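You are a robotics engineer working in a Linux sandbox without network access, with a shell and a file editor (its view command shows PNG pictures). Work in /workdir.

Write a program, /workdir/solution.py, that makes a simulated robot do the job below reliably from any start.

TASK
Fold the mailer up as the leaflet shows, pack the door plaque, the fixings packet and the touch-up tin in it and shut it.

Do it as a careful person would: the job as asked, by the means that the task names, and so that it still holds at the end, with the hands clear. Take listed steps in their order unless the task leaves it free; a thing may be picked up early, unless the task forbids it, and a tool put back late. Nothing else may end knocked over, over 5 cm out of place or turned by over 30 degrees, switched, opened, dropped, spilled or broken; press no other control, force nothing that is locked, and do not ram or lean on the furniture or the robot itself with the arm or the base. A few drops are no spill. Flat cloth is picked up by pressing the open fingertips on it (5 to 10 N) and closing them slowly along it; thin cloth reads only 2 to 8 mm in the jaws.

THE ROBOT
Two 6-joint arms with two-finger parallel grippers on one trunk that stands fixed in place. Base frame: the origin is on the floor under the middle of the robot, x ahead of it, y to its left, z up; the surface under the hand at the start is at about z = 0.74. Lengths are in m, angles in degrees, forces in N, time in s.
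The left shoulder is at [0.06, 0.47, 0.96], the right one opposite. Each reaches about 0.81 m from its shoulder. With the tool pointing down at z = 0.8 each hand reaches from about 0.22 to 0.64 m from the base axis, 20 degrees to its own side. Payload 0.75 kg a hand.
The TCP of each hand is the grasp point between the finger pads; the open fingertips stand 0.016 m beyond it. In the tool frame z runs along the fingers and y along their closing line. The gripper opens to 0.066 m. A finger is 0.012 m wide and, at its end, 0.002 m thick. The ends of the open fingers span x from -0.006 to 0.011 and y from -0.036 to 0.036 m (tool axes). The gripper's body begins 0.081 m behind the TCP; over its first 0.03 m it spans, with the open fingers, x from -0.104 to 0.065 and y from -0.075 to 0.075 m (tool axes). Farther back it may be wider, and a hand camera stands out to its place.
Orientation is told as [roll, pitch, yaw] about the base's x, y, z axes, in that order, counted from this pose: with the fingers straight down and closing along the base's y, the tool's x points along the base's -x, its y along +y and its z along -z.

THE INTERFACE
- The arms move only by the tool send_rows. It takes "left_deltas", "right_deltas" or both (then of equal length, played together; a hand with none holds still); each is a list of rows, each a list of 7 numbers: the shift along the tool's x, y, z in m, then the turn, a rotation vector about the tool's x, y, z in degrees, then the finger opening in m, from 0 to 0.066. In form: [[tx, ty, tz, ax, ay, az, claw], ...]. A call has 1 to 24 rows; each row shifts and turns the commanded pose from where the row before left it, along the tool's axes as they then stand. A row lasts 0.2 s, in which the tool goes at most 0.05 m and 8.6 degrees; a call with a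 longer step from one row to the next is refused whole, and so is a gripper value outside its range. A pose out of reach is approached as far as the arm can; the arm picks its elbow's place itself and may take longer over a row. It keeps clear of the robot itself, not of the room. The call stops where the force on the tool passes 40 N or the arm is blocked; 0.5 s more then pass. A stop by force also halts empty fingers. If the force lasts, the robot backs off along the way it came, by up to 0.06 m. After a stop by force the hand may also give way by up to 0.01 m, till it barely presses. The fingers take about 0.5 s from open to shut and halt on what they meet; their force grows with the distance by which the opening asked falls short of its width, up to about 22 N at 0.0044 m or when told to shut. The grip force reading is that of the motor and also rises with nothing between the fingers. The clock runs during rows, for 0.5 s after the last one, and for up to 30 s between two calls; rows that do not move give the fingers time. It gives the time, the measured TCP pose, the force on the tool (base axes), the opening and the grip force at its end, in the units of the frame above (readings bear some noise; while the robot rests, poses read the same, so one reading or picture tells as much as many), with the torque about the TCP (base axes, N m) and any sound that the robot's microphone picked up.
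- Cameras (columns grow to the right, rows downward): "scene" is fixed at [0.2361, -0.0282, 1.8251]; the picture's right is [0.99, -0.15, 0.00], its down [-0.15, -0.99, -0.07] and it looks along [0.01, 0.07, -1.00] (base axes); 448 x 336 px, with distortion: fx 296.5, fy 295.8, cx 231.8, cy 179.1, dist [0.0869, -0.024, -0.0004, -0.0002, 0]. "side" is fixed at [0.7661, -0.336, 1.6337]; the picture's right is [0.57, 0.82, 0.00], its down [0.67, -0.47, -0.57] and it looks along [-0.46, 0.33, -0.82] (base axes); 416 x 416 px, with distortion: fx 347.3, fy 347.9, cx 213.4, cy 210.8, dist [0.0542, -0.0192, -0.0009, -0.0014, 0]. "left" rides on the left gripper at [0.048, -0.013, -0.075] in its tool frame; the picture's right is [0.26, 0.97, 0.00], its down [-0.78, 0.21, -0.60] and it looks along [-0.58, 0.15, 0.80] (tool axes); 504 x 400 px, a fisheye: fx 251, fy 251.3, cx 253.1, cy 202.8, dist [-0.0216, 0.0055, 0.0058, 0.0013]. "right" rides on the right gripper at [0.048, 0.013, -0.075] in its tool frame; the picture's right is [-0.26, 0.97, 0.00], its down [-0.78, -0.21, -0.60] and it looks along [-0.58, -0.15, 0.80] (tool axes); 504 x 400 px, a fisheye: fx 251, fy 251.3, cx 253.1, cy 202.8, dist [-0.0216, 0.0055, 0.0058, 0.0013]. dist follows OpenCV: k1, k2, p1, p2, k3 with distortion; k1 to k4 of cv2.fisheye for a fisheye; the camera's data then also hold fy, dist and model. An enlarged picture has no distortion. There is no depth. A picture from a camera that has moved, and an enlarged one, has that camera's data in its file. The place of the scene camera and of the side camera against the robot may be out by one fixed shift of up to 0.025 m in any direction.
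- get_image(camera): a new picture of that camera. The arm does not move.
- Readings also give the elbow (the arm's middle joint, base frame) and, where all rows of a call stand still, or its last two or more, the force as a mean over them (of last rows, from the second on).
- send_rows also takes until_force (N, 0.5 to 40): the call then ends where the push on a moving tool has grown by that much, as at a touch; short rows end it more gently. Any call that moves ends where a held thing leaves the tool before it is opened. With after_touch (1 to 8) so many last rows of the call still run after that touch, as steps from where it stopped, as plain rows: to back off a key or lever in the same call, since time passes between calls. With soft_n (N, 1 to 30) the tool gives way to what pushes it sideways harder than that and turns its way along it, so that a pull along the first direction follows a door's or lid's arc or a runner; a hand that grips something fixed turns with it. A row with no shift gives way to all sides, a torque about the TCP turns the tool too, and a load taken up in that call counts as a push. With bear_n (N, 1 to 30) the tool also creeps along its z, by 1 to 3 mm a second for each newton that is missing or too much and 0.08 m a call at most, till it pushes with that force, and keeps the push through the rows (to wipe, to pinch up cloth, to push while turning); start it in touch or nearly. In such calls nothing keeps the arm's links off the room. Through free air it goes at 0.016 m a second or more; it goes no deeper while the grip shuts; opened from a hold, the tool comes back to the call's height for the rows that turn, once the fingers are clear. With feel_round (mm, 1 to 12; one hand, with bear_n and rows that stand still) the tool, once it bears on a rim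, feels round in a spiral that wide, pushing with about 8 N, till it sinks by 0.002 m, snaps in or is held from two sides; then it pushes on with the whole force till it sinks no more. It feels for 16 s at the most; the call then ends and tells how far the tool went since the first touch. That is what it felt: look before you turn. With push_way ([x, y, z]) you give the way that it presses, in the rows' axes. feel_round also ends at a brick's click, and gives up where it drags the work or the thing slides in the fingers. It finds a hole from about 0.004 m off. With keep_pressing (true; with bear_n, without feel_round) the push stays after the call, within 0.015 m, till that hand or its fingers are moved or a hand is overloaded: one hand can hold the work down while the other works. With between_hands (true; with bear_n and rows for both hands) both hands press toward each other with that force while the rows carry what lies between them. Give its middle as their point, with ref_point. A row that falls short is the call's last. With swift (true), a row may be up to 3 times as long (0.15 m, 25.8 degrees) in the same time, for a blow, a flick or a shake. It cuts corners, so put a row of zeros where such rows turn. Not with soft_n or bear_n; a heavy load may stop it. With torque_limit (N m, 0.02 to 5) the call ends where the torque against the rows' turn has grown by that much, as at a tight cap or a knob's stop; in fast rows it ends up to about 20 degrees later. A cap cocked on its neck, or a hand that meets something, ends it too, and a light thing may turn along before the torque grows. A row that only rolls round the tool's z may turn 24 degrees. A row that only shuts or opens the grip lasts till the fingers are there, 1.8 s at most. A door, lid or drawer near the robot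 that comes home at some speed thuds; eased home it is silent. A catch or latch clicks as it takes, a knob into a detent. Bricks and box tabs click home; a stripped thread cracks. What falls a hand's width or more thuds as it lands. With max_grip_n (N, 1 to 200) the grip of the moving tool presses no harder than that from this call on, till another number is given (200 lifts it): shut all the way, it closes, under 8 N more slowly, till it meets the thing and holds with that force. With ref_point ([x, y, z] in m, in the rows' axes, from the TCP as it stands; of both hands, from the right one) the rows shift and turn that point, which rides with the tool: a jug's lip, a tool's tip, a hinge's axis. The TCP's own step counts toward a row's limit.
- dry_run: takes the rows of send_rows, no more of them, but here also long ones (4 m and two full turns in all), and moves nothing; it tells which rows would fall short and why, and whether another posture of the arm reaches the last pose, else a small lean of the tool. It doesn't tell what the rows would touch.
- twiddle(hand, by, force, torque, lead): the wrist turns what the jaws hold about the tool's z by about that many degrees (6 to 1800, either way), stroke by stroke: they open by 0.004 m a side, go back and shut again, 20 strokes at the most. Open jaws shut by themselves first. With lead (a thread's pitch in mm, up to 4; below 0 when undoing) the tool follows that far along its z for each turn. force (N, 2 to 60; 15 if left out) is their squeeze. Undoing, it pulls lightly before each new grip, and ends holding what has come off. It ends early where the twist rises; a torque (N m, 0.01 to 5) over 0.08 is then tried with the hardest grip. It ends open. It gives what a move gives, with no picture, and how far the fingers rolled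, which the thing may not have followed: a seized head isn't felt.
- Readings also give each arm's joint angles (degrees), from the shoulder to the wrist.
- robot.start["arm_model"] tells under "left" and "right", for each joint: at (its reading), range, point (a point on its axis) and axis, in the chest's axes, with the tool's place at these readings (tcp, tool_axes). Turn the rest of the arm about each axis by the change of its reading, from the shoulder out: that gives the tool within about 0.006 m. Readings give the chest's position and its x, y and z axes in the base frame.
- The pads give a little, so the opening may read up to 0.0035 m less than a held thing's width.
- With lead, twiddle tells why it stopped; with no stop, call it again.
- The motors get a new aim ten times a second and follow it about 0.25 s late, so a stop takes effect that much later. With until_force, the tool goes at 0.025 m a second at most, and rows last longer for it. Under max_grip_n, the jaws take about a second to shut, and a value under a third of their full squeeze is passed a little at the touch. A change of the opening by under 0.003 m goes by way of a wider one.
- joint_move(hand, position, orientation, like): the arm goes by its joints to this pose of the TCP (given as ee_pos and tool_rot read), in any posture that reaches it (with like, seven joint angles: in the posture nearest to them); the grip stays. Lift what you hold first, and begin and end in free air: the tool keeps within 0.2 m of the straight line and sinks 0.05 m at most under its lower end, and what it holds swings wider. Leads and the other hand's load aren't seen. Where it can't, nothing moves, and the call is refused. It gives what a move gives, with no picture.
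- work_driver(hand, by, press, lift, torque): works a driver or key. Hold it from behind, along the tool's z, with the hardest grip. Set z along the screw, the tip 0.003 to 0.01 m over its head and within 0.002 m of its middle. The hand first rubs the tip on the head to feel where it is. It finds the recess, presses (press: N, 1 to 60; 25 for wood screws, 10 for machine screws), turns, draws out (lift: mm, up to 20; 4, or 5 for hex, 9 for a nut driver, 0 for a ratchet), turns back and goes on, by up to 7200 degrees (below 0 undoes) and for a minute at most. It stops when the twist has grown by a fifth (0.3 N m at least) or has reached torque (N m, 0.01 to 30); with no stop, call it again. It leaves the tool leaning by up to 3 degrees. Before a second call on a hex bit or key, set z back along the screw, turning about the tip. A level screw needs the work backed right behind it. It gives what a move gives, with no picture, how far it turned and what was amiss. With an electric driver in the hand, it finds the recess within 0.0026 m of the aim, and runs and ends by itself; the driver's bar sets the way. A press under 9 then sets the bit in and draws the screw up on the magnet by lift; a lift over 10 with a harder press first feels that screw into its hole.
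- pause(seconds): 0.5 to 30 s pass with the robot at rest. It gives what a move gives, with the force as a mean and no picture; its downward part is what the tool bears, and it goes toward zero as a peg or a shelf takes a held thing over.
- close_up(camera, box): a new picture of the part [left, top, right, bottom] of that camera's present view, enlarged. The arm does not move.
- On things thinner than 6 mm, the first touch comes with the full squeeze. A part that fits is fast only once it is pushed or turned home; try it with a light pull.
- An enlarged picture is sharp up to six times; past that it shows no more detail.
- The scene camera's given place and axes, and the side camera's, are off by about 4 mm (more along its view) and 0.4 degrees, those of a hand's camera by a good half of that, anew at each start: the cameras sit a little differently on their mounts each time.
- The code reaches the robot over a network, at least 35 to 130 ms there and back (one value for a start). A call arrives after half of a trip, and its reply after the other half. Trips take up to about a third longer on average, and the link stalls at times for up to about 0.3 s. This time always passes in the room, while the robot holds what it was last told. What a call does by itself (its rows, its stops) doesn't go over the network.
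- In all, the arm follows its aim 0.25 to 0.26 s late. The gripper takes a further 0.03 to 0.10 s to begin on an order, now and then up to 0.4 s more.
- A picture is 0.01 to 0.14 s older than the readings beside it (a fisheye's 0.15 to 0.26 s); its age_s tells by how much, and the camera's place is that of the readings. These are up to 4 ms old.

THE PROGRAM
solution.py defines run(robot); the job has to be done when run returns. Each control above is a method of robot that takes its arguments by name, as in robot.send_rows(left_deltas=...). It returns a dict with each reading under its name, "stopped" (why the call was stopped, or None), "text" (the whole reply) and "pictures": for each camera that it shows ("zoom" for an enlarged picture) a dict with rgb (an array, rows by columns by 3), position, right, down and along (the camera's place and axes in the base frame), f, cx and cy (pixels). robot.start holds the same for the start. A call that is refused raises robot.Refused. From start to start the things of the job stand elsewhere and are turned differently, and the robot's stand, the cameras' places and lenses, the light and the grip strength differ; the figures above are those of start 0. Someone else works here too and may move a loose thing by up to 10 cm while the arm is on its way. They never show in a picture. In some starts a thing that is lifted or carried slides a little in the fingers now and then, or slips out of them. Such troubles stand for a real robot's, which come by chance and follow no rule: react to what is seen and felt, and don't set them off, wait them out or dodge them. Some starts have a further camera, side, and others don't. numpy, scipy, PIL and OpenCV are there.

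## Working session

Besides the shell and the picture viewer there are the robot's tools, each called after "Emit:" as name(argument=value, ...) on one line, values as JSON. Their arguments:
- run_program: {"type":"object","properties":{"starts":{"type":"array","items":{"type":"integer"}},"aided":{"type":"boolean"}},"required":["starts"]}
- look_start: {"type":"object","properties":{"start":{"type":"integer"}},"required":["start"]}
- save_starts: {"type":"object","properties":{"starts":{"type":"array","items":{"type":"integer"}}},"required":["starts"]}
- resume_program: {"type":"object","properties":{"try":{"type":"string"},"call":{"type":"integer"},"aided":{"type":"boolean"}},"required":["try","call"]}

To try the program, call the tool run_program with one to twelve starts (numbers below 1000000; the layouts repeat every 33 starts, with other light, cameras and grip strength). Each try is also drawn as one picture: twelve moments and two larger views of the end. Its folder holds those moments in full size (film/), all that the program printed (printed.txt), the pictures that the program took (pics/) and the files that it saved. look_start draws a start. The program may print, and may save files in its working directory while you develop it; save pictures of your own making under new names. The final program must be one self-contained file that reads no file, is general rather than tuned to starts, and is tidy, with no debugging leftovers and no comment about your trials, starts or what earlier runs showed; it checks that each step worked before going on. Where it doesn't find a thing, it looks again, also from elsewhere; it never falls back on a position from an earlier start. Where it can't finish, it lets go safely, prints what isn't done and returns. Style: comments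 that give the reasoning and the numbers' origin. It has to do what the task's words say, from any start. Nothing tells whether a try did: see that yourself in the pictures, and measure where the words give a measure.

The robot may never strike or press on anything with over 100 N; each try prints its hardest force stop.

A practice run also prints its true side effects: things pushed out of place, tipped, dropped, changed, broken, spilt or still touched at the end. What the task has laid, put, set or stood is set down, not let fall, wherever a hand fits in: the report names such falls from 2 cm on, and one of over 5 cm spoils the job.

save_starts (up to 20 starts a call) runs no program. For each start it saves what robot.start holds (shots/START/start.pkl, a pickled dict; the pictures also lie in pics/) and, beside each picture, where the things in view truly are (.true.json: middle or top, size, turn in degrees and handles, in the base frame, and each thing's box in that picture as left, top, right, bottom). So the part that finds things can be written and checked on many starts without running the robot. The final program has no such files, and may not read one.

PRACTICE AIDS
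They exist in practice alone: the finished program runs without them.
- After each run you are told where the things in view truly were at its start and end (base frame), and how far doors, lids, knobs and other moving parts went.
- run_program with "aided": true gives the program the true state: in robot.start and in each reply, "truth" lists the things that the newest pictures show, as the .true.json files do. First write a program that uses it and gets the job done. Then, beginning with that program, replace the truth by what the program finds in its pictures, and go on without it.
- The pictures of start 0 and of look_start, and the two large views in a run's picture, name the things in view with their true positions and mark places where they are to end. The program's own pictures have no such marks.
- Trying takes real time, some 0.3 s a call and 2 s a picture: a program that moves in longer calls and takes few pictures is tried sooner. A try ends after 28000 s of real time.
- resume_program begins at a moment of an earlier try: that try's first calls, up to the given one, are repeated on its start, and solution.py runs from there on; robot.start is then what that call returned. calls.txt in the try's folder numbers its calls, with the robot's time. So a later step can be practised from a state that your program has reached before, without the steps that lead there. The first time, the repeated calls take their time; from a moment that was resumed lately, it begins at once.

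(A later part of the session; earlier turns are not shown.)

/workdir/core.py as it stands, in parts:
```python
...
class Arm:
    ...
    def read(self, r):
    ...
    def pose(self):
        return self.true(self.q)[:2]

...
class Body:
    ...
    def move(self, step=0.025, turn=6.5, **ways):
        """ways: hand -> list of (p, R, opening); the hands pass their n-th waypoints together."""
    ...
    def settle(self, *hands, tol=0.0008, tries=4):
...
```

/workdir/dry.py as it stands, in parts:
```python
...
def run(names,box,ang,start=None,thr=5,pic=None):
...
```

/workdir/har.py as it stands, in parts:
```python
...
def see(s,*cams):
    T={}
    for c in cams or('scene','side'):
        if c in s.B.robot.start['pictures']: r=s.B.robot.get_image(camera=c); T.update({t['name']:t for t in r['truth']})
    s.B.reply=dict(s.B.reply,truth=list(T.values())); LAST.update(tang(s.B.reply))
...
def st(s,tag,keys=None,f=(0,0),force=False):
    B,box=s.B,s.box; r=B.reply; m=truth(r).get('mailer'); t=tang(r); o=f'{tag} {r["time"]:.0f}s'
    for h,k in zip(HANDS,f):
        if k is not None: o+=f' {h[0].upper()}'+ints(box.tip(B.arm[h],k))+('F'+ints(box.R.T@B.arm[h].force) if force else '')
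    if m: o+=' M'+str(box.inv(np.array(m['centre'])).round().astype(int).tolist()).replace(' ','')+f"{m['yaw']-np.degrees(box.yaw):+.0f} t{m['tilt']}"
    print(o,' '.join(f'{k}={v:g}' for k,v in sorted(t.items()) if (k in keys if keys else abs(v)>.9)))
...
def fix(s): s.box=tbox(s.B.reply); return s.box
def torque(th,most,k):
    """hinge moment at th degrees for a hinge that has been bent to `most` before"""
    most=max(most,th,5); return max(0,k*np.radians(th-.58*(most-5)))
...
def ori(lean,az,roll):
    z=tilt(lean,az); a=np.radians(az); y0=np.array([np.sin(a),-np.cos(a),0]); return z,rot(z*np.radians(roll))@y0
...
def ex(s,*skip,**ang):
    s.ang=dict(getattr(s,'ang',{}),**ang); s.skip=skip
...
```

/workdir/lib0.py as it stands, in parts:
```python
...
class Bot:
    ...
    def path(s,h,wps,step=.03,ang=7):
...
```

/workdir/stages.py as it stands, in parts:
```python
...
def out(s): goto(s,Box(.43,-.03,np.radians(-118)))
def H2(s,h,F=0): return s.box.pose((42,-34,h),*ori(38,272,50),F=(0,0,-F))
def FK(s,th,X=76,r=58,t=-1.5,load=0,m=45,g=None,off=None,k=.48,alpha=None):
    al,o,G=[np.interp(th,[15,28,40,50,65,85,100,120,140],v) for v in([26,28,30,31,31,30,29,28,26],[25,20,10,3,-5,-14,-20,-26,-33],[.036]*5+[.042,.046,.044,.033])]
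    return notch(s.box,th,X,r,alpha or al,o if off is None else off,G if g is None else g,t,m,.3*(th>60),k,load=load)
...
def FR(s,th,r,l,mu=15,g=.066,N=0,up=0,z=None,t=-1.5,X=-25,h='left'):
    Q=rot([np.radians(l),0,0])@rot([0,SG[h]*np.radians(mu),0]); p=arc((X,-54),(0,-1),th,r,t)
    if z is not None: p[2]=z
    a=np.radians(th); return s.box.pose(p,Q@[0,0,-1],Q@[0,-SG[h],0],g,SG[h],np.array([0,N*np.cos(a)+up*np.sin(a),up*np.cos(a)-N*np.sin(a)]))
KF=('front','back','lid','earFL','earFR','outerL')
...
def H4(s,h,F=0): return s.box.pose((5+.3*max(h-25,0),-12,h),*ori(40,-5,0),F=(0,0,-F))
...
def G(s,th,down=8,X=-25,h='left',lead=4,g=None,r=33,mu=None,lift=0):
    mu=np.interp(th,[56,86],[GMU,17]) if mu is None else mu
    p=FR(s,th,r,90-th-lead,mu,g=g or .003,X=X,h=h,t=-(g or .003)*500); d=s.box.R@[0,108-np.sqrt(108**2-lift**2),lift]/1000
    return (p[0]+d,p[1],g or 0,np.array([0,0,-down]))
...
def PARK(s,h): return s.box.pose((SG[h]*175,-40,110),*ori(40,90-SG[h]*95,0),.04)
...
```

```bash
cd /workdir; cat chk.py dry.py /tmp/d.py vis.py vis2.py lib0.py; cat solution.py
```

```text
"""offline reach / clearance checks"""
import os; os.environ['OPENBLAS_NUM_THREADS']='1'
from dev import *
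from scipy.spatial import cKDTree
def boxpts(x,y,z,d=5):
    g=[np.linspace(a,b,max(2,int((b-a)/d)+1)) for a,b in(x,y,z)]
    P=np.stack(np.meshgrid(*g),-1).reshape(-1,3)
    on=np.any([(P[:,i]==g[i][0])|(P[:,i]==g[i][-1]) for i in range(3)],0); return P[on]
def finger():
    P=[]
    for h in np.r_[0:30:2,30:85:4]:
        w=np.interp(h,[0,46,60,85],[4.7,19.5,27,27]); cx=np.interp(h,[0,46],[3,1.5])
        yi=np.interp(h,[0,60,85],[0,6,6]); yo=np.interp(h,[0,47,55,85],[2.1,24,25.5,25.5]); wo=np.interp(h,[0,31,60,85],[4.7,12,20,20])
        for t in np.linspace(-1,1,7): P+=[[cx+t*w,yi,16.3-h],[cx+t*wo,yo,16.3-h]]
        for s in(1,-1):
            for t in(.33,.66): P.append([cx+s*(w+(wo-w)*t),yi+(yo-yi)*t,16.3-h])
    return np.array(P)
FING=finger()
def BODY(h):
    s=-1 if h=='left' else 1
    return np.vstack([boxpts((-20,20),(-73,73),(-105,-72),7),boxpts((42,65),(s*13-14,s*13+14),(-95,-64),7),boxpts((20,55),(-10,10),(-120,-95),9),
      boxpts((-104,-55),(-23,23),(-135,-84),8),boxpts((-60,-20),(-20,20),(-150,-110),9),boxpts((-30,30),(-38,38),(-200,-105),10)])
BODYS={h:BODY(h) for h in HANDS}
def handpts(h,p,R,g):
    F=FING+[0,g*500,0]; return p+np.vstack([F,F*[1,-1,1],BODYS[h]])@R.T/1000
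TIPMASK=np.r_[FING[:,2]>12,FING[:,2]>12,np.zeros(len(BODYS['left']),bool)]
DM={}
for k,p in PANELS.items():
    lo=p['poly'].min(0)-40; n=((p['poly'].max(0)+40-lo)*2).astype(int); im=np.full(n[::-1],255,np.uint8); cv2.fillPoly(im,[np.round((p['poly']-lo)*2).astype(np.int32)],0)
    DM[k]=(lo,n-1,cv2.distanceTransform(im,cv2.DIST_L2,5)/2)
FC={}
def paneldist(P,ang):
    """P in box frame mm -> {panel: clearance of each point}"""
    out={}; key=tuple(sorted(ang.items()))
    if key not in FC: FC[key]=fold(ang)
    if ang.get('nose'): P=(P-[0,-54,1.5])@rot([np.radians(ang['nose']),0,0])+[0,-54,1.5]
    if ang.get('pitch'): P=(P-[0,54,1.5])@rot([-np.radians(ang['pitch']),0,0])+[0,54,1.5]
    for k,M in FC[key].items():
        Q=(P-([0,0,1.5]+M[:3,3]))@M[:3,:3]; lo,n,D=DM[k]; i=np.clip((Q[:,:2]-lo)*2+.5,0,n).astype(int)
        out[k]=np.hypot(D[i[:,1],i[:,0]],np.maximum(np.abs(Q[:,2])-1.5,0))
    return out
START=pickle.load(open('/workdir/shots/27/start.pkl','rb'))
ARMS={h:Arm(h,START) for h in HANDS}
def check(box,ang,tag='',near=8,q0=None,**poses):
    s=f'{tag:10s}'; P={}
    for h,(p,R,g,*_) in poses.items():
        a=ARMS[h]; q=a.q
        p0,R0,_=a.fk(q); dr=rotvec(R0.T@R)
        for t in np.linspace(0,1,8)[1:]:
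            if q is not None: q=a.ik(p0+(p-p0)*t,R0@rot(dr*t),q)
        s+=f' {h[0].upper()}:'+('NOIK' if q is None else str(np.degrees(q).round().astype(int).tolist()).replace(' ','')+('LIM' if np.any(q<a.limits[:,0]+.05)|np.any(q>a.limits[:,1]-.05) else ''))
        W=handpts(h,p,R,g); P[h]=(W-box.o)@box.R*1000
        s+=f' lowbody{P[h][2*len(FING):,2].min():.0f}'
        for k,d in paneldist(P[h],ang).items():
            m=d[~TIPMASK].min()
            if m<near and not (k=='floor' and m>3): s+=f' {k}={m:.0f}'
    if len(P)==2: s+=f' | hands {cKDTree(P["left"]).query(P["right"])[0].min():.0f}'
    print(s); return P
def picture(scenes,out='/workdir/view/a.png',sc=.9):
    rows=[]
    for P,ang in scenes:
        ims=[]
        for u,v,o in(((1,0,0),(0,1,0),(270,290)),((1,0,0),(0,0,1),(270,400)),((0,1,0),(0,0,1),(240,400))):
            im=np.full((int(440*sc),int(540*sc),3),255,np.uint8); pr=lambda Q:(np.stack([Q@u+o[0],o[1]-Q@v],1)*sc).astype(int)
            for h,c in(('left',(200,120,0)),('right',(0,120,230))):
                for x,y in pr(P[h]) if h in P else []: cv2.circle(im,(int(x),int(y)),1,c,-1)
            for k,M in fold(ang).items():
                Q=np.c_[PANELS[k]['poly'],np.zeros(len(PANELS[k]['poly']))]@M[:3,:3].T+M[:3,3]+[0,0,1.5]; cv2.polylines(im,[pr(Q).astype(np.int32)],True,(0,0,0),1,cv2.LINE_AA)
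            ims.append(im)
        rows.append(np.hstack(ims))
    cv2.imwrite(out,np.vstack(rows))
def ori(lean,az,roll):
    """tool z, y: leaning toward az; roll=0: fingers close along the level line across the lean, camera up; 90: closing in the lean's plane"""
    z=tilt(lean,az); a=np.radians(az); y0=np.array([np.sin(a),-np.cos(a),0]); return z,rot(z*np.radians(roll))@y0
def solve(h,p,R):
    a=ARMS[h]; best=None
    for q0 in (a.q,a.q+[0,.3,0,.8,-.5,0],a.q+[0,.3,0,-.8,-.5,0]):
        q=a.ik(p,R,q0)
        if q is None: continue
        q=(q+np.pi)%(2*np.pi)-np.pi
        if q[4]<0: q=q+[0,0,0,np.pi,-2*q[4],np.pi]; q=(q+np.pi)%(2*np.pi)-np.pi
        return q
HGT=np.r_[16.3-FING[:,2],16.3-FING[:,2]]
def margins(box,h,pose,angs,others=(),skip=()):
    p,R,g=pose[:3]; W=handpts(h,p,R,g); P=(W-box.o)@box.R*1000; n=2*len(FING); m={}
    m['table']=P[n:,2].min()-6; m['ftable']=((P[:n,2]-min(P[:n][HGT<3,2].min(),3))/np.maximum(HGT,1))[HGT>10].min()*100
    m['stand']=np.maximum(W[:,0]-.21,W[:,2]-.85).min()*1000
    far=np.r_[HGT>14,np.ones(len(P)-n,bool)]; w=np.r_[np.clip(50/np.maximum(HGT,1),1,3),np.ones(len(P)-n)]
    for ang in angs:
        for k,d in paneldist(P[far],ang).items():
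            if k not in skip: m[k]=min(m.get(k,99),((d-(0 if True else 2))*w[far]).min())
    for O in others: m['hand']=min(m.get('hand',99),O.query(P)[0].min()-8)
    return m,P
def jm(h,pose):
    q=solve(h,*pose[:2]); a=ARMS[h]
    if q is None: return {'ik':-99},None
    d=np.degrees(q); lim=np.degrees(a.limits)
    return {'shoulder':(66-d[1])*2,'elbow':d[2]-35,'wrist':min(d[4]-10,120-d[4])*2,'roll':165-abs(d[5]),'fore':150-abs(d[3])},d
def best(box,h,tip,angs,g=0,finger=0,others=(),skip=(),leans=range(0,65,10),azs=range(0,360,15),rolls=range(0,360,30),top=4,cond=None):
    out=[]; trees=[cKDTree(O) for O in others]
    for l in leans:
        for az in (azs if l else list(azs)[:1]):
            for r in rolls:
                z,y=ori(l,az,r)
                if cond and not cond(z,y): continue
                pose=box.pose(tip,z,y,g,finger); W=handpts(h,*pose[:3])
                if W[2*len(FING):,2].min()<TABLE+.005 or np.maximum(W[:,0]-.205,W[:,2]-.845).min()<0: continue
                m,P=margins(box,h,pose,angs,trees,skip); out.append([min(m.values()),l,az,r,m,pose])
    out.sort(key=lambda o:-o[0]); res=[]
    for o in out:
        if len(res)>=top and o[0]<res[top-1][0]: break
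        j,q=jm(h,o[5]); o[4].update(j); o[0]=min(o[4].values()); res.append(o+[q]); res.sort(key=lambda o:-o[0])
    for o in res[:top]: print(f'  {h} {tip} lean {o[1]} az {o[2]} roll {o[3]}:',' '.join(f'{k}={v:.0f}' for k,v in sorted(o[4].items(),key=lambda kv:kv[1])[:4]),None if o[6] is None else o[6].round().astype(int).tolist())
    return res
def pts(box,h,pose): return (handpts(h,*pose[:3])-box.o)@box.R*1000
def report(box,h,pose,angs,tag='',others=(),skip=()):
    m,P=margins(box,h,pose,angs,[cKDTree(O) for O in others],skip); j,q=jm(h,pose); m.update(j)
    print(tag,h,' '.join(f'{k}={v:.0f}' for k,v in sorted(m.items(),key=lambda kv:kv[1])[:5]),None if q is None else q.round().astype(int).tolist()); return P

def search(box,h,tip,angs,g=0,finger=0,others=(),skip=(),lean=(0,80),az=(-180,180),roll=(0,360),n=500,top=2,tag=''):
    """random search, then local refinement; tip may be a function of a vector in [0,1]^2"""
    rs=np.random.RandomState(0); trees=[cKDTree(O) for O in others]; lo,hi=np.array([lean,az,roll,(0,1),(0,1)],float).T; T=tip if callable(tip) else lambda u:tip
    def f(x,floor=-1e9):
        pose=box.pose(T(x[3:]),*ori(*x[:3]),g,finger); m,P=margins(box,h,pose,angs,trees,skip); q=None
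        if min(m.values())>floor: j,q=jm(h,pose); m.update(j)
        v=np.array(list(m.values()),float); return v.min()+.05*np.minimum(v,15).mean(),x,m,q
    C=[]
    for i in range(n): C.append(f(lo+(hi-lo)*rs.rand(5),0 if i>20 else -1e9)); 
    C=sorted([c for c in C if c[3] is not None],key=lambda c:-c[0])[:top+2]; R=[]
    for c in C:
        for i in range(90):
            d=f(np.clip(c[1]+rs.randn(5)*[5,8,12,.25,.25]*(1-i/110),lo,hi),c[0]-1)
            if d[3] is not None and d[0]>c[0]: c=d
        R.append(c)
    for v,x,m,q in sorted(R,key=lambda c:-c[0])[:top]: print(f'{tag} {h} {np.round(T(x[3:])).astype(int).tolist()} ori{tuple(np.round(x[:3]).astype(int).tolist())}:',' '.join(f'{k}={v:.0f}' for k,v in sorted(m.items(),key=lambda kv:kv[1])[:4]),q.round().astype(int).tolist(),flush=True)
"""dry run of stages: clearances along every move"""
import sys; sys.path.insert(0,'/workdir')
import chk, har, stages, inspect
from chk import *
def run(names,box,ang,start=None,thr=5,pic=None):
    s=har.S(); s.box=box; s.ang=dict(ang); s.skip=(); B=s.B=Body(type('R',(),dict(start=START,pause=lambda *a,**k:None,get_image=lambda *a,**k:None))())
    B.take=lambda r:r; B.settle=lambda *a,**k:True; s.dry=True
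    for h,pose in (start(s) if start else {}).items():
        a=B.arm[h]; a.goal_q=a.q=solve(h,*pose[:2]); a.grip=pose[2]
    def send(plan,**o):
        worst={}; n=len(next(iter(plan.values())))
        for i in range(n):
            P={}; M={}
            for h in plan: B.arm[h].goal_q,B.arm[h].grip,B.arm[h].push=plan[h][i]; B.arm[h].q=plan[h][i][0]
            for h,a in B.arm.items():
                pose=(*a.goal,a.grip)
                if h in plan:
                    m,P[h]=margins(s.box,h,pose,[s.ang],skip=('floor',)+tuple(s.skip)); d=np.degrees(a.goal_q); m.pop('ftable')
                    m.update(shoulder=(66-d[1])*2,elbow=d[2]-35,wrist=min(abs(d[4])-8,120-d[4])*2,roll=172-abs(d[5]))
                    M.update({h[0].upper()+k:v for k,v in m.items()})
                else: P[h]=pts(s.box,h,pose)
            M['hands']=cKDTree(P['left']).query(P['right'])[0].min()-8
            for k,v in M.items():
                if v<worst.get(k,(thr,))[0]: worst[k]=(v,i)
        f=[x for x in inspect.stack() if x.filename.endswith('stages.py') and x.function!='<lambda>'][0]
        if worst: print(f'{f.function}:{f.lineno} n={n}',' '.join(f'{k}={v:.0f}@{i}' for k,(v,i) in sorted(worst.items(),key=lambda kv:kv[1])))
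        s.P=P; return True
    B.send=send
    for k in('st','see','shot','fix'): setattr(stages,k,lambda *a,**k:None)
    stages.angs=lambda s:s.ang
    sc=[]; stages.snap=lambda s:sc.append((s.P,dict(s.ang)))
    for n in names.split(','): getattr(stages,n)(s)
    if sc: picture(sc[:3],sc=.7)
    return s
import sys; sys.path.insert(0,'/workdir')
from dry import *
run(sys.argv[1],Box(.43,-.03,np.radians(-118)),dict(back=21,lid=10,front=0),lambda s:dict(left=s.box.pose((-110,0,90),tilt(15,180),[-1,0,0]),right=s.box.pose((110,0,90),tilt(15,0),[-1,0,0])))
import numpy as np, cv2
from scipy.spatial.transform import Rotation as Rot
from lib0 import project
def rot(v): return cv2.Rodrigues(np.asarray(v,float))[0]
T=1.5
def _panels():
    P={}
    def sym(h): return h+[(-x,y) for x,y in h[::-1]]
    notch=[(11*np.cos(a),-118.7+11*np.sin(a)) for a in np.radians([90,67,45,22,0])]
    # name: parent, pivot, axis, outline
    P['floor']=(None,None,None,sym([(93.3,-54),(93.3,54)]))
    P['front']=('floor',(0,-54),(-1,0),sym(notch[1:]+[(89.9,-118.7),(89.9,-54)]))
    P['back']=('floor',(0,54),(1,0),sym([(89.9,54),(89.9,118.9)]))
    P['lid']=('back',(0,118.9),(1,0),sym([(82,118.9),(82,223.6)]))
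    P['tuck']=('lid',(0,223.6),(1,0),sym([(77,223.6)]+[(55+22*np.cos(a),260+22*np.sin(a)) for a in np.radians([0,22,45,67,90])]))
    ear=[(89.9,57.2),(135.5,57.2),(139,61),(139,100.4),(114.5,114.7),(89.9,116)]
    for s,n in((1,'R'),(-1,'L')):
        def add(name,parent,x,poly): P[name+n]=(parent,(s*x,0),(0,-s),[(s*a,b) for a,b in poly])
        add('outer','floor',93.3,[(93.3,-54),(98,-55),(158.3,-55),(158.3,55),(98,55),(93.3,54)])
        add('top','outer'+n,158.3,[(158.3,-50.5),(165.2,-50.5),(165.2,50.5),(158.3,50.5)])
        h=[(165.2,-50),(226.8,-48),(226.8,-39),(230.2,-36.5),(230.2,-20),(226.8,-17.5)]
        add('inner','top'+n,165.2,h+[(a,-b) for a,b in h[::-1]])
        add('earB','back',89.9,ear); add('earF','front',89.9,[(a,-b) for a,b in ear])
        add('wing','lid',82,[(82,122),(90,122.3),(96.5,124.8),(109.3,132.6),(118.6,141),(128.3,152.5),(137.3,165.4),(137.3,196.5),(82,217)])
    out={}
    for k,(pa,pv,ax,poly) in P.items():
        poly=np.array(poly,float)
        if cv2.contourArea(poly.astype(np.float32),True)<0: poly=poly[::-1]
        out[k]=dict(parent=pa,poly=poly,pivot=None if pv is None else np.array([*pv,0.]),axis=None if ax is None else np.array([*ax,0.]))
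    return out
PANELS=_panels()
def _samples(step=5):
    for k,p in PANELS.items():
        pts=[];tan=[];free=[]
        for a,b in zip(p['poly'],np.roll(p['poly'],-1,0)):
            L=np.linalg.norm(b-a); t=(b-a)/L; n=np.array([t[1],-t[0]]); m=max(1,int(L/step))
            if L<4: continue
            for i in range(m):
                q=a+t*L*(i+.5)/m
                pts.append([*q,0]); tan.append([*t,0])
                free.append(not any(cv2.pointPolygonTest(o['poly'].astype(np.float32),tuple(map(float,q+.6*n)),False)>0 for j,o in PANELS.items() if j!=k))
        if k=='floor':
            for sx in(1,-1):
                for sy in(1,-1):
                    for d in(-7.5,-2.5,2.5,7.5):
                        for e in(1,-1): pts.append([sx*86.4+e*2.5,sy*28.2+d,0]); tan.append([0,-e,0]); free.append(True)
                    for e in(1,-1): pts.append([sx*86.4,sy*28.2+e*11.4,0]); tan.append([e,0,0]); free.append(True)
        p['pts'],p['tan'],p['free']=np.array(pts),np.array(tan),np.array(free)
_samples()
def fold(ang):
    """4x4 placement of each panel in the box frame (mm) for hinge angles in degrees"""
    F={}
    for k,p in PANELS.items():
        M=np.eye(4)
        if p['parent']:
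            R=rot(p['axis']*np.radians(ang.get(k,0))); M[:3,:3]=R; M[:3,3]=p['pivot']-R@p['pivot']; M=F[p['parent']]@M
        F[k]=M
    return F
FLAT=np.vstack([p['pts'][p['free']] for p in PANELS.values()])+[0,0,T]
FLATN=np.cross(np.vstack([p['tan'][p['free']] for p in PANELS.values()]),[0,0,1])
def sample(img,uv):
    uv=np.asarray(uv,np.float32); sh=uv.shape[:-1]; uv=uv.reshape(-1,2); n=len(uv)
    pad=(-n)%1000; uv=np.vstack([uv,np.zeros((pad,2),np.float32)]).reshape(-1,1000,2)
    return cv2.remap(img,uv,None,cv2.INTER_LINEAR,borderMode=cv2.BORDER_CONSTANT,borderValue=float('nan')).reshape(-1)[:n].reshape(sh)
def classes(rgb):
    """+1 card, -1 coloured background, 0 dark"""
    f=cv2.GaussianBlur(rgb.astype(np.float32),(0,0),1)+4; lo=f.min(2); 
    top=np.percentile(lo,97); white=np.median(f[lo>.85*top],0)
    g=f/white; sat=1-g.min(2)/g.max(2)
    S=np.zeros(lo.shape,np.float32); S[(sat>.25)&(g.max(2)>.2)]=-1; S[(sat<.18)&(g.min(2)>.55)]=1
    return S,g
def moved(c,w,t,about):
    R=rot(w); d=dict(c)
    for k in('right','down','along'): d[k]=R@c[k]
    d['position']=about+R@(c['position']-about)+t
    return d
def fit_cam(c,o,Rb,about,coarse=True):
    """true camera pose from the flat blank; turn about `about` and shift"""
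    S,g=classes(c['rgb']); W=lambda P:o+P@Rb.T/1000
    x=np.zeros(6)
    if coarse:
        Sb=cv2.GaussianBlur(S,(0,0),2); Pi,Po=W(FLAT[::3]-6*FLATN[::3]),W(FLAT[::3]+6*FLATN[::3]); PP=np.vstack([Pi,Po]); sg=np.r_[np.ones(len(Pi)),-np.ones(len(Po))]
        G=np.radians(np.arange(-8,8.1,2)); best=-1e9
        for w in np.stack(np.meshgrid(G,G,G),-1).reshape(-1,3):
            s=np.nansum(sample(Sb,project(moved(c,w,0,about),PP))*sg)
            if s>best: best,x[:3]=s,w
    I=np.ascontiguousarray(cv2.GaussianBlur(g.min(2),(0,0),.7)).astype(np.float32)
    P=W(FLAT); N=FLATN@Rb.T; sig=np.array([.1,.1,.1,.02,.02,.02])
    for r in(16,12,8,6,4,3,3):
        cc=moved(c,x[:3],x[3:],about); uv=project(cc,P); t=project(cc,P+np.cross([0,0,1],N)*.001)-uv
        n=np.stack([t[:,1],-t[:,0]],1); n/=np.linalg.norm(n,axis=1,keepdims=True); n*=np.sign(np.sum(n*(project(cc,P+N*.001)-uv),1))[:,None]
        d=np.arange(-r-2,r+2.1,.5); pr=sample(I,uv[:,None]+d[None,:,None]*n[:,None])
        gr=(pr[:,:-4]-pr[:,4:])*(pr[:,:-4]>.55); gr=np.nan_to_num(gr); dd=d[2:-2]
        j=np.argmax(gr*np.exp(-.5*(dd/r)**2)*(np.abs(dd)<=r),1); j=np.clip(j,1,len(dd)-2); i=np.arange(len(j))
        a,b_,e=gr[i,j-1],gr[i,j],gr[i,j+1]; off=dd[j]+.5*np.clip(.5*(a-e)/np.minimum(a-2*b_+e,-1e-6),-1,1)
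        ok=(b_>.15)&np.isfinite(pr).all(1)&((P-cc['position'])@cc['along']>0)
        if ok.sum()<12: return None
        tg=uv+off[:,None]*n
        for it in range(4):
            f=lambda x:np.sum((project(moved(c,x[:3],x[3:],about),P[ok])-tg[ok])*n[ok],1)
            r0=f(x); J=np.stack([(f(x+1e-5*e)-r0)/1e-5 for e in np.eye(6)],1); w=1/(1+(r0/max(.6,r/6))**2)**2
            H=J.T@(J*w[:,None])+np.diag(1/sig**2); x=x-np.linalg.solve(H,J.T@(w*r0)+x/sig**2)
    return dict(x=x,n=int((np.abs(r0)<1).sum()),rms=float(np.sqrt(np.sum(w*r0**2)/w.sum())),cov=np.linalg.inv(H),cam=moved(c,x[:3],x[3:],about),res=r0,ok=ok)
def draw(c,o,Rb,ang={},sc=1,col=(255,0,0)):
    im=cv2.resize(c['rgb'],None,fx=sc,fy=sc,interpolation=cv2.INTER_CUBIC); F=fold(ang)
    for k,p in PANELS.items():
        P=(p['pts']+[0,0,T])@F[k][:3,:3].T+F[k][:3,3]
        for u in (project(c,o+P@Rb.T/1000)+.5)*sc-.5:
            if np.all(np.abs(u)<5000): cv2.circle(im,tuple(np.round(u).astype(int).tolist()),1,col,-1)
    return im
from core import *
from vis import PANELS, fold, FLAT, FLATN, sample, classes, T, draw

def finger_edges(gap):
    P, along = [], []
    for s in (1, -1):
        a, b = np.array([7.74, 0, 16.3]), np.array([-1.69, 0, 16.3])
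        for p, q, ts in ((a, b, np.linspace(.2, .8, 6)), (b, np.array([-17.95, 4.27, -30]), np.linspace(.06, .8, 10)),
                         (np.array([14.47, 14.4, -15]), a + [0, 2.14, 0], np.linspace(.2, .92, 10))):
            P += [((p + (q - p) * t) / 1000 + [0, gap / 2, 0]) * [1, s, 1] for t in ts]
            along += [unit(q - p) * [s, 1, s]] * len(ts)
    return np.array(P), np.array(along)

def gauss_newton(f, x, prior, scale, rounds=3):
    for _ in range(rounds):
        r = f(x)
        J = np.stack([(f(x + 1e-5 * e) - r) / 1e-5 for e in np.eye(len(x))], 1)
        w = 1 / (1 + (r / scale) ** 2) ** 2
        H = J.T @ (J * w[:, None])
        x = x - np.linalg.solve(H + np.diag(prior ** -2.), J.T @ (w * r) + x / prior ** 2)
    return x, r, H

def fit_mount(c, gap):
    I = cv2.GaussianBlur(np.minimum(c["rgb"][..., 0], 150).astype(np.float32), (0, 0), .6)
    P, along = finger_edges(gap)
    x = np.zeros(6)
    for r in (20, 12, 8, 5, 3, 2, 2):
        cc = nudged(c, x, c["position"])
        uv = project(cc, P)
        t = project(cc, P + along * 1e-4) - uv
        n = t[:, ::-1] * [-1, 1] / np.linalg.norm(t, axis=1, keepdims=True)
        d = np.arange(-r - 1.5, r + 1.6, .25)
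        prof = sample(I, uv[:, None] + d[:, None] * n[:, None])
        rise = prof[:, 12:] - prof[:, :-12]
        target, ok = uv + d[6:-6][rise.argmax(1)][:, None] * n, rise.max(1) > 15
        x, res, H = gauss_newton(lambda x: np.sum((project(nudged(c, x, c["position"]), P) - target) * n, 1)[ok],
                                 x, 3 * Arm.PRIOR[11:], max(.5, r / 5))
    return x, H, np.sum(np.abs(res) < .7) / len(P)

def cam_axes(c):
    return np.stack([c["right"], c["down"], c["along"]], 1)

def sqrt_info(H, floor):
    C = np.linalg.inv(H + np.eye(len(H))) + np.diag(floor ** 2)
    return np.linalg.cholesky(np.linalg.inv(C)).T

def fit_arm(arm, views, mount, box_o, box_R):
    """views: (q, camera in tool axes, fitted camera in the world, point it was fitted about, information)"""
    def residuals(th):
        out = [th / Arm.PRIOR, mount[1] @ (th[11:] - mount[0])]
        for q, c_tool, seen, about, W in views:
            c = arm.camera(c_tool, q, th)
            Q = cam_axes(seen) @ cam_axes(c).T
            r = W @ np.r_[rotvec(Q), seen["position"] - about - Q @ (c["position"] - about)]
            out.append(r / (1 + r @ r / 25) ** .4)
        return np.concatenate(out)
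    s = least_squares(residuals, arm.th, x_scale=Arm.PRIOR)
    return s.x, np.linalg.norm(s.fun[23:].reshape(-1, 6), axis=1)
import numpy as np, time
from scipy.spatial.transform import Rotation as Rot
np.set_printoptions(precision=4,suppress=True,linewidth=200)
R0=np.diag([-1.,1,-1])
def rpy2R(a): return Rot.from_euler('xyz',a,degrees=True).as_matrix()@R0
def R2rpy(R): return Rot.from_matrix(R@R0).as_euler('xyz',degrees=True)
class Bot:
    def __init__(s,robot):
        s.r=robot; s.last=robot.start
        s.cmd={h:[np.array(s.last[h+'_ee_pos']),rpy2R(s.last[h+'_tool_rot']),min(.066,s.last[h+'_opening'])] for h in('left','right')}
    def meas(s,h): return np.array(s.last[h+'_ee_pos']),rpy2R(s.last[h+'_tool_rot'])
    def path(s,h,wps,step=.03,ang=7):
        p,R,g=s.cmd[h]; out=[]
        for w in wps:
            p2=p if w[0] is None else np.array(w[0],float); R2=R if w[1] is None else w[1]; g2=g if len(w)<3 or w[2] is None else w[2]
            rv=Rot.from_matrix(R.T@R2).as_rotvec()
            n=int(max(1,np.ceil(np.linalg.norm(p2-p)/step),np.ceil(np.degrees(np.linalg.norm(rv))/ang)))
            for i in range(1,n+1): out.append((p+(p2-p)*i/n,R@Rot.from_rotvec(rv*i/n).as_matrix(),g2))
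            p,R,g=p2,R2,g2
        return out
    def go(s,left=None,right=None,step=.03,ang=7,**kw):
        P={h:s.path(h,w,step,ang) for h,w in(('left',left),('right',right)) if w}
        n=max(map(len,P.values()))
        for h in P: P[h]+= [P[h][-1]]*(n-len(P[h]))
        for k in range(0,n,24):
            a={}
            for h in P:
                p,R,g=s.cmd[h]; rows=[]
                for p2,R2,g2 in P[h][k:k+24]:
                    rows.append([*map(float,R.T@(p2-p)),*map(float,Rot.from_matrix(R.T@R2).as_rotvec(degrees=True)),float(g2)]); p,R,g=p2,R2,g2
                a[h+'_deltas']=rows; s.cmd[h]=[p,R,g]
            s.last=s.r.send_rows(**a,**kw)
            if s.last['stopped']:
                print('STOP',s.last['stopped'])
                if 'measured one' in s.last['stopped']:
                    for h in s.cmd: s.cmd[h][:2]=s.meas(h)
                break
        return s.last
    def show(s,tag=''):
        for h in('left','right'):
            p,R=s.meas(h); c=s.cmd[h]
            print(tag,h,'t',s.last['time'],'p',p,'err mm',((p-c[0])*1000).round(1),'rot err',Rot.from_matrix(R@c[1].T).as_rotvec(degrees=True).round(1),'F',s.last[h+'_wrist_force'],'open',s.last[h+'_opening'])
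import cv2
def project(c,P):
    P=np.atleast_2d(P)-c['position']; x=P@c['right'];y=P@c['down'];z=P@c['along']
    m=c.get('model'); fy=c.get('fy',c['f'])
    if m=='fisheye':
        r=np.hypot(x,y)+1e-12; th=np.arctan2(r,z); k=c['dist']
        d=th*(1+k[0]*th**2+k[1]*th**4+k[2]*th**6+k[3]*th**8); u,v=d*x/r,d*y/r
    else:
        u,v=x/z,y/z
        if m=='radial':
            k1,k2,p1,p2,k3=c['dist']; r2=u*u+v*v; s=1+k1*r2+k2*r2**2+k3*r2**3
            u,v=u*s+2*p1*u*v+p2*(r2+2*u*u),v*s+p1*(r2+2*v*v)+2*p2*u*v
    return np.stack([c['f']*u+c['cx'],fy*v+c['cy']],1)
def zoom(robot,cam,c,P,half):
    u,v=project(c,P)[0]; H,W=c['rgb'].shape[:2]
    hw=half; hh=half*H/W
    u=min(max(u,hw),W-hw); v=min(max(v,hh),H-hh)
    return robot.close_up(camera=cam,box=[int(u-hw),int(v-hh),int(u+hw),int(v+hh)])
def frame(z,y):
    z=np.array(z,float);z/=np.linalg.norm(z); y=np.array(y,float);y-=z*(y@z);y/=np.linalg.norm(y)
    return np.stack([np.cross(y,z),y,z],1)
def truth(r):
    return {t['name']:t for t in r.get('truth',[])}
def angs(r):
    T=truth(r); o=[]
    for n in sorted(T):
        if 'now' in T[n] and abs(T[n]['now'])>.4: o.append(f"{''.join(w[0] if w in('left','right','front','back') and len(n.split())>3 else w[:5] for w in n.split()[1:])}={T[n]['now']}")
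    m=T.get('mailer',{})
    return f"{m.get('centre')} {m.get('yaw')} t{m.get('tilt')} "+' '.join(o)
class MF:
    def __init__(s,r):
        m=truth(r)['mailer']; s.o=np.array([*m['centre'][:2],.740]); s.R=Rot.from_euler('z',m['yaw'],degrees=True).as_matrix()
    def p(s,x,y,z): return s.o+s.R@np.array([x,y,z])/1000
    def inv(s,p): return s.R.T@(p-s.o)*1000
    def pose(s,tip,z,y,g=0,finger=0):
        R=s.R@frame(z,y)
        return (s.p(*tip)-R@np.array([0,finger*g/2,.016]),R,g)
    def tip(s,b,h,finger=0):
        p,R=b.meas(h); return s.inv(p+R@np.array([0,finger*b.last[h+'_opening']/2,.016])).round(1)
import sys; sys.path.insert(0,"/workdir")
from stages import *
def run(robot): play(robot,[lift0,back3,grip0,turn1],(56,"out"))
```

View /workdir/start0/pics/000_side.png

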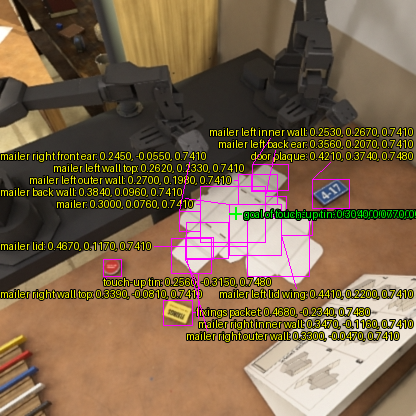

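```bash
cd /workdir; sed -i 's/def H2(s,h,F=0): return s.box.pose((42,-34,h),\*ori(38,272,50)/def H2(s,h,F=0): return s.box.pose((38,-38,h),*ori(41,272,55)/' stages.py; python3 /tmp/d.py lift0,back3,grip0,turn1
```

```text
lift0:37 n=7 RwingR=0@2 RearBR=0@4 Rtable=1@5
lift0:42 n=7 Rlid=3@5
lift0:43 n=13 Lstand=4@11
back3:47 n=9 Lfront=5@8
back3:48 n=1 Lfront=3@0
back3:48 n=9 Lfront=0@1
back3:49 n=9 Rlid=0@0 Rtable=5@8
back3:51 n=18 hands=-2@5 Rlid=3@5
back3:52 n=16 Rtable=2@11 hands=3@0 Rlid=4@9
back3:53 n=13 Lfront=0@0
0.0662
```

Emit:
resume_program(try="056_start27", call=34, aided=true)

```text
start 27: the program crashed; ended at 105 s after 24 calls; force stops 0; side effects: mailer is still touched; picture: runs/058_start27/film.png
truly, at the start (base frame, m): mailer middle [0.324, -0.002, 0.741], turned -87.0 degrees; door plaque middle [0.3, 0.336, 0.748], turned 127.0 degrees; mailer inside top [0.328, -0.002, 0.743], turned -87.0 degrees; fixings packet middle [0.381, -0.291, 0.748], turned 132.0 degrees; touch-up tin middle [0.486, -0.314, 0.748], turned -162.0 degrees; mailer left back ear middle [0.403, 0.116, 0.741], turned to 0.0 degrees (shut 90.0, open 0.0); mailer left lid wing middle [0.49, 0.112, 0.741], turned to 0.0 degrees (shut 90.0, open 0.0); mailer left outer wall middle [0.317, 0.124, 0.741], turned to -0.0 degrees (shut 90.0, open 0.0); mailer left wall top middle [0.316, 0.16, 0.741], turned to 0.0 degrees (shut 90.0, open 0.0); mailer back wall middle [0.41, 0.002, 0.741], turned to -0.0 degrees (shut 90.0, open 0.0); mailer left inner wall middle [0.314, 0.195, 0.741], turned to 0.0 degrees (shut 90.0, open 0.0); mailer lid middle [0.495, 0.006, 0.741], turned to -0.0 degrees (shut 90.0, open 0.0); mailer left front ear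 middle [0.233, 0.107, 0.741], turned to -0.0 degrees (shut 90.0, open 0.0); mailer tuck flap middle [0.576, 0.011, 0.741], turned to -0.0 degrees (shut 90.0, open 0.0); mailer front wall middle [0.238, -0.006, 0.741], turned to 0.0 degrees (shut 90.0, open 0.0); mailer right back ear middle [0.414, -0.111, 0.741], turned to 0.0 degrees (shut 90.0, open 0.0)
truly, at the end (base frame, m): mailer middle [0.395, 0.036, 0.741], turned -151.0 degrees; door plaque middle [0.3, 0.336, 0.748], turned 127.0 degrees; mailer inside top [0.397, 0.033, 0.743], turned -151.0 degrees; fixings packet middle [0.381, -0.291, 0.748], turned 132.0 degrees; touch-up tin middle [0.494, -0.264, 0.748], turned -163.0 degrees; mailer right lid wing middle [0.379, -0.156, 0.789], turned to -1.0 degrees (shut 90.0, open 0.0); mailer lid middle [0.472, -0.105, 0.79], turned to 9.6 degrees (shut 90.0, open 0.0); mailer right outer wall middle [0.285, -0.024, 0.741], turned to 0.0 degrees (shut 90.0, open 0.0); mailer right back ear middle [0.335, -0.091, 0.753], turned to 1.3 degrees (shut 90.0, open 0.0); mailer right front ear middle [0.258, 0.051, 0.76], turned to -1.6 degrees (shut 90.0, open 0.0); mailer front wall middle [0.357, 0.106, 0.762], turned to 38.7 degrees (shut 90.0, open 0.0); mailer back wall middle [0.436, -0.038, 0.753], turned to 20.0 degrees (shut 90.0, open 0.0); mailer right wall top middle [0.253, -0.042, 0.742], turned to 0.8 degrees (shut 90.0, open 0.0); mailer tuck flap middle [0.506, -0.167, 0.83], turned to -0.0 degrees (shut 90.0, open 0.0); mailer right inner wall middle [0.222, -0.058, 0.742], turned to -0.1 degrees (shut 90.0, open 0.0); mailer left lid wing middle [0.565, -0.054, 0.79], turned to 0.0 degrees (shut 90.0, open 0.0)
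truly, parts that move: mailer left back ear turns from 90 (shut) to 0 (open) degrees: 0 at the start, 0 to 0.1 on the way, 0.1 at the end; mailer left lid wing turns from 90 (shut) to 0 (open) degrees: 0 at the start, 0 to 0 on the way, 0 at the end; mailer left outer wall turns from 90 (shut) to 0 (open) degrees: -0 at the start, -0 to 1 on the way, 0.9 at the end; mailer left wall top turns from 90 (shut) to 0 (open) degrees: 0 at the start, 0 to 0.3 on the way, 0.3 at the end; mailer back wall turns from 90 (shut) to 0 (open) degrees: -0 at the start, -0 to 38.9 on the way, 20 at the end; mailer left inner wall turns from 90 (shut) to 0 (open) degrees: 0 at the start, -0.1 to 0 on the way, -0.1 at the end; mailer lid turns from 90 (shut) to 0 (open) degrees: -0 at the start, -0 to 10.3 on the way, 9.6 at the end; mailer left front ear turns from 90 (shut) to 0 (open) degrees: -0 at the start, -0 to 0.1 on the way, 0.1 at the end
held 82s R[111,129,22] M[0,0,1]+0 t0 back=20.7 earBR=0.1 front=0 lid=9.1 wingR=1.3
in 84s R[73,123,24] M[0,0,2]+0 t0 back=24.8 earBR=0.1 front=0.2 lid=9.1 wingR=2.8
40 87s R[78,51,123] M[0,-10,33]+0 t35 back=38.9 earBR=1.4 front=35 lid=10.2 wingR=1.3
85 91s R[79,-72,162] M[0,-48,55]+0 t83 back=38.9 earBR=1.3 front=82.6 lid=10.2 wingR=-2.2
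50 93s R[78,23,133] M[1,-20,43]+0 t50 back=29.4 earBR=1.3 front=50.1 lid=10 wingR=-1.4
off 96s R[78,25,133] M[-11,-55,26]-19 t26 back=27.3 earBR=1.3 front=42 lid=9.6 wingR=-1.1
down 99s R[76,106,19] M[-12,-44,4]-16 t2 back=22.9 earBR=1.3 front=42 lid=9.6 wingR=-1.1
== lift0 call 53
held 105s R[52,162,16] M[0,0,1]+0 t0 back=20 earBR=1.3 front=38.7 lid=9.6 wingR=-1
Traceback (most recent call last):
  File "solution.py", line 3, in run
    def run(robot): play(robot,[lift0,back3,grip0,turn1],(56,"out"))
                    ~~~~^^^^^^^^^^^^^^^^^^^^^^^^^^^^^^^^^^^^^^^^^^^^
  File "/workdir/har.py", line 24, in play
    f(s); save(s,f.__name__)
    ~^^^
  File "/workdir/stages.py", line 49, in back3
    B.move(right=[A(t,t=np.interp(t,[r0,50],[-9,-1.5]),load=1) for t in np.linspace(r0,70,10)[1:]]); p(70); ex(s,'back','earBR','wingR',back=122,lid=-5)
    ~~~~~~^^^^^^^^^^^^^^^^^^^^^^^^^^^^^^^^^^^^^^^^^^^^^^^^^^^^^^^^^^^^^^^^^^^^^^^^^^^^^^^^^^^^^^^^^
  File "/workdir/core.py", line 221, in move
    raise Trouble(f"the {h} hand cannot reach {np.round(p + dp * k / n, 3)} {q if q is None else np.degrees(q).round()}")
core.Trouble: the right hand cannot reach [ 0.38 -0.11  0.78] [ 48.  36. 126. 175.  42.  63.]
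```

```bash
cd /workdir; ls runs/057*/ ; cat runs/057*/printed.txt; grep -n "def back3" -A12 cache/stages_old1.py | head -40
```

```text
calls.txt
ck_back3.pkl
ck_tilt2.pkl
film
film.png
pics
printed.txt
solution.py
held 82s R[111,128,22] M[0,0,1]+0 t0 back=20.7 earBR=0.1 front=0.2 lid=9.1 wingR=1.3
in 84s R[74,122,24] M[0,0,1]+0 t0 back=24.8 earBR=0.1 front=0.2 lid=9.1 wingR=3.3
70 88s R[75,71,57] M[0,0,2]+0 t0 back=72 earBR=1.3 front=1 lid=8 wingR=-1.3
122 90s R[78,20,48] M[0,0,1]-1 t0 back=126.4 earBR=0.9 front=0.9 lid=4.8 wingR=-1.4
143 94s R[78,8,36] M[0,0,1]-1 t0 back=143.2 earBR=-18 front=0.9 lid=-21.5 wingR=-1.3
rest 98s R[74,77,53] M[0,0,1]-1 t0 back=76.7 earBR=-5.2 front=0.9 lid=-2.9 wingR=-1.1
== back3 call 52
pinched 100s L[44,-40,6]F[3,3,23] R[77,65,51]F[-6,6,-3] M[0,0,1]-0 t0 back=76.4 earFL=0.1 earFR=0.1 front=0.9 lid=-1 wingR=1.7
0.0018
tilted 106s L[-51,-112,108]F[4,7,-8] R[75,90,42]F[9,-11,22] M[-7,9,21]-3 t18 back=63.6 earFL=0.1 earFR=0.1 front=0.9 lid=-1.8 wingR=1.4
pinched 109s L[-50,-63,82]F[8,14,-8] R[76,98,43]F[7,-1,18] M[-7,20,17]-5 t14 back=61.2 earFL=0.1 earFR=0.1 front=0.8 lid=-2 outerL=0.8 wingR=1.4
0.0
let go 112s L[-50,-64,82]F[6,12,-9] R[186,116,107]F[-6,8,-8] M[-7,17,1]-4 t0 back=60.3 earFL=0.1 earFR=0.1 front=0.8 outerL=0.5 wingR=-1.5
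down 114s L[-52,-76,22]F[-6,-12,7] R[186,116,107]F[-6,9,-8] M[-7,17,1]-4 t0 back=60.3 earFL=0.1 earFR=0.1 front=0.8 outerL=0.5 wingR=-1.5
upright 118s L[-59,-71,5]F[-1,-8,7] R[186,116,108]F[-5,7,-9] M[-7,17,1]-4 t0 back=60.3 earFL=0.1 earFR=0.1 front=0 outerL=0.5 wingR=-1.5
== tilt2 call 64
32:def back3(s):
33-    B=s.B; p=lambda tag:st(s,tag,K,f=(None,1)); r0=angs(s)['back']; A=lambda *a,**k:FK(s,*a,**k)
34-    B.move(left=[H2(s,60),H2(s,30)],right=[A(r0,150,85,40),A(r0,125,80,-6)],free=True); see(s)
35-    B.move(left=[H2(s,14)],right=[A(r0,112,76,-9)],free=True); B.settle('left','right'); B.move(left=[H2(s,7),H2(s,7,14),None],step=.003); fix(s); p('held')
36-    B.move(right=[A(r0,76,57,-9),None],step=.008); p('in')
37-    B.move(right=[A(t,t=np.interp(t,[r0,50],[-9,-1.5]),load=1) for t in np.linspace(r0,115,18)[1:]]); p(115)
38-    def D(th,load=1,m=0):
39-        q=A(min(th,135),t=-1.5); tip=s.box.p(*(RX(th)@[76,56,-1.5]+[0,54,1.5])); a=np.radians(th); Fv=load*torque(th,m,.48)/(.056*(-np.cos(a)+.35*np.sin(a)))
40-        return (tip-q[1]@(TIP+[0,.018,0]),q[1],.036,s.box.R@[0,-.35*Fv,-Fv])
41-    ex(s,'back','earBR','wingR',back=135,lid=-25)
42-    B.move(right=[A(122,load=1.1),A(129,load=1.2),D(136,1.2),D(138,1.2),None]); p(138)
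43-    B.move(left=[H2(s,7),s.box.pose((35,-45,35),*ori(40,245,30)),s.box.pose((-60,-75,45),*ori(38,255,30)),s.box.pose((-190,-70,60),*ori(22,255,30))]); p('alone')
44-    ex(s,'back','earBR','wingR',back=162,lid=-15)
```

```bash
cd /workdir; python3 - <<'E'
import re
s=open('stages.py').read()
s+='''
def front1(s):
    B=s.B; p=lambda tag:st(s,tag,KF,f=(-1,0),force=True); ex(s,'back','earBR','wingR',back=77,front=0); X=-30; fix(s); A=lambda *a,**k:FK(s,*a,**k); D=lambda t,d,l,g=.04,**k:FR(s,t,64.7+d,l,mu=10,g=g,X=X,**k)
    B.move(right=[A(78,160,105,t=-16,g=.04)],left=[H2(s,7),H2(s,40)]); ex(s,back=77)
    B.move(left=[s.box.pose((-20,-110,90),*ori(25,262,70)),D(0,8,5,z=60),D(0,8,5,z=30)],right=[s.box.pose((175,60,120),*ori(45,10,60)),s.box.pose((110,-20,120),*ori(40,-5,0)),H4(s,70),H4(s,28)],free=True); see(s); fix(s); p('above')
    B.move(left=[D(0,8,5,z=12)],right=[H4(s,14)],free=True); B.settle('left','right'); B.move(right=[H4(s,7),H4(s,7,14),None],step=.003); p('held'); ex(s,'front',back=77); N=12
    B.move(left=[D(0,5,5,z=4),D(0,4,5,z=0),D(0,4,5,z=0,up=-3),None,D(0,-1,5,z=0,N=N,up=-2),None,D(0,-1,5,z=0,N=N,up=-6),None],step=.004); p('dig')
    f=lambda t:torque(t,0,.48)/.065
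    B.move(left=[D(t,-1,5+t/2,N=N,up=1+f(t),t=-1) for t in(0,3,6,9,12,15)]+[None]); p(15); ex(s,'front',back=77,front=55)
    B.move(left=[D(t,-1,l,N=n,up=f(t),t=-3) for t,l,n in((20,16,9),(25,19,7),(30,22,5),(36,25,3),(42,27,2),(48,27,1),(54,27,0),(58,27,0))]+[None]); p(58)
    B.move(left=[FR(s,60,r,26,mu=10,g=.03,X=X,up=f(60),t=-3) for r in(54,44,34)]); p('down')
    B.move(left=[FR(s,60,33,27,mu=10,g=g,X=X,up=f(60)) for g in(.02,.01)]+[G(s,60,0,X=X,lead=3,mu=10),None,None]); p('pinched'); print(B.arm['left'].opening)
    B.move(right=[H4(s,7),H4(s,70),PARK(s,'right')]); p('off'); ex(s,'front',front=86)
    B.move(left=[G(s,t,d,X=X,mu=m) for t,d,m in((66,3,11),(73,5,13),(80,8,15),(86,12,17),(86,16,17))]+[None]); see(s); p('upright'); s.hold=('left',X); fix(s)
'''
s=s.replace("s.box.pose((38,-38,h),*ori(41,272,55)","s.box.pose((42,-40,h),*ori(42,272,55)")
open('stages.py','w').write(s)
E
cat > /tmp/d2.py <<'E'
import sys; sys.path.insert(0,'/workdir')
from dry import *
run(sys.argv[1],Box(.43,-.03,np.radians(-118)),dict(back=77,lid=0,front=0),lambda s:dict(left=stages.H2(s,7),right=stages.FK(s,78,t=-16,g=.04)))
E
python3 /tmp/d2.py front1,turn1,earFR,earBR
```

```text
front1:161 n=36 Rwrist=-5@35 hands=-3@34
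front1:162 n=1 Rwrist=-6@0 hands=4@0
front1:162 n=9 Rwrist=-6@0
front1:163 n=16 hands=-2@4Traceback (most recent call last):
  File "/tmp/d2.py", line 3, in <module>
    run(sys.argv[1],Box(.43,-.03,np.radians(-118)),dict(back=77,lid=0,front=0),lambda s:dict(left=stages.H2(s,7),right=stages.FK(s,78,t=-16,g=.04)))
    ~~~^^^^^^^^^^^^^^^^^^^^^^^^^^^^^^^^^^^^^^^^^^^^^^^^^^^^^^^^^^^^^^^^^^^^^^^^^^^^^^^^^^^^^^^^^^^^^^^^^^^^^^^^^^^^^^^^^^^^^^^^^^^^^^^^^^^^^^^^^^^^^
  File "/workdir/dry.py", line 32, in run
    for n in names.split(','): getattr(stages,n)(s)
                               ~~~~~~~~~~~~~~~~~^^^
  File "/workdir/stages.py", line 165, in front1
    B.move(left=[D(t,-1,5+t/2,N=N,up=1+f(t),t=-1) for t in(0,3,6,9,12,15)]+[None]); p(15); ex(s,'front',back=77,front=55)
                 ~^^^^^^^^^^^^^^^^^^^^^^^^^^^^^^^
TypeError: front1.<locals>.<lambda>() got multiple values for argument 't'
```

```bash
cd /workdir; sed -i 's/D=lambda t,d,l,g=.04,\*\*k:FR(s,t,64.7+d/D=lambda th,d,l,g=.04,**k:FR(s,th,64.7+d/; s/^def H4(s,h,F=0): return .*/def H4(s,h,F=0): return s.box.pose((22+.3*max(h-25,0),-8,h),*ori(30,-25,0),F=(0,0,-F))/; s/s.box.pose((110,-20,120),\*ori(40,-5,0)),H4(s,70),H4(s,28)\],free=True); see(s); fix/s.box.pose((110,-20,120),*ori(30,-25,0)),H4(s,70),H4(s,28)],free=True); see(s); fix/' stages.py; sed -i 's/X=-30; fix(s)/X=-45; fix(s)/' stages.py; python3 /tmp/d2.py front1,turn1,earFR,earBR
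```

```text
front1:161 n=34 hands=-6@32
front1:162 n=1 hands=-5@0
front1:162 n=9 hands=-5@0
front1:163 n=16 hands=-7@11
front1:165 n=9 hands=-7@2
0.0662
front1:169 n=15 Rwrist=-10@12 hands=2@6
ear:107 n=6 Rfront=0@5
ear:108 n=6 Rfront=0@0
0.0662
ear:110 n=10 Rfront=0@0
ear:107 n=6 Rback=0@5 RwingR=1@5
ear:108 n=6 Rback=0@0 RwingR=0@0
0.0662
ear:110 n=10 Rback=0@0 RwingR=0@0
```

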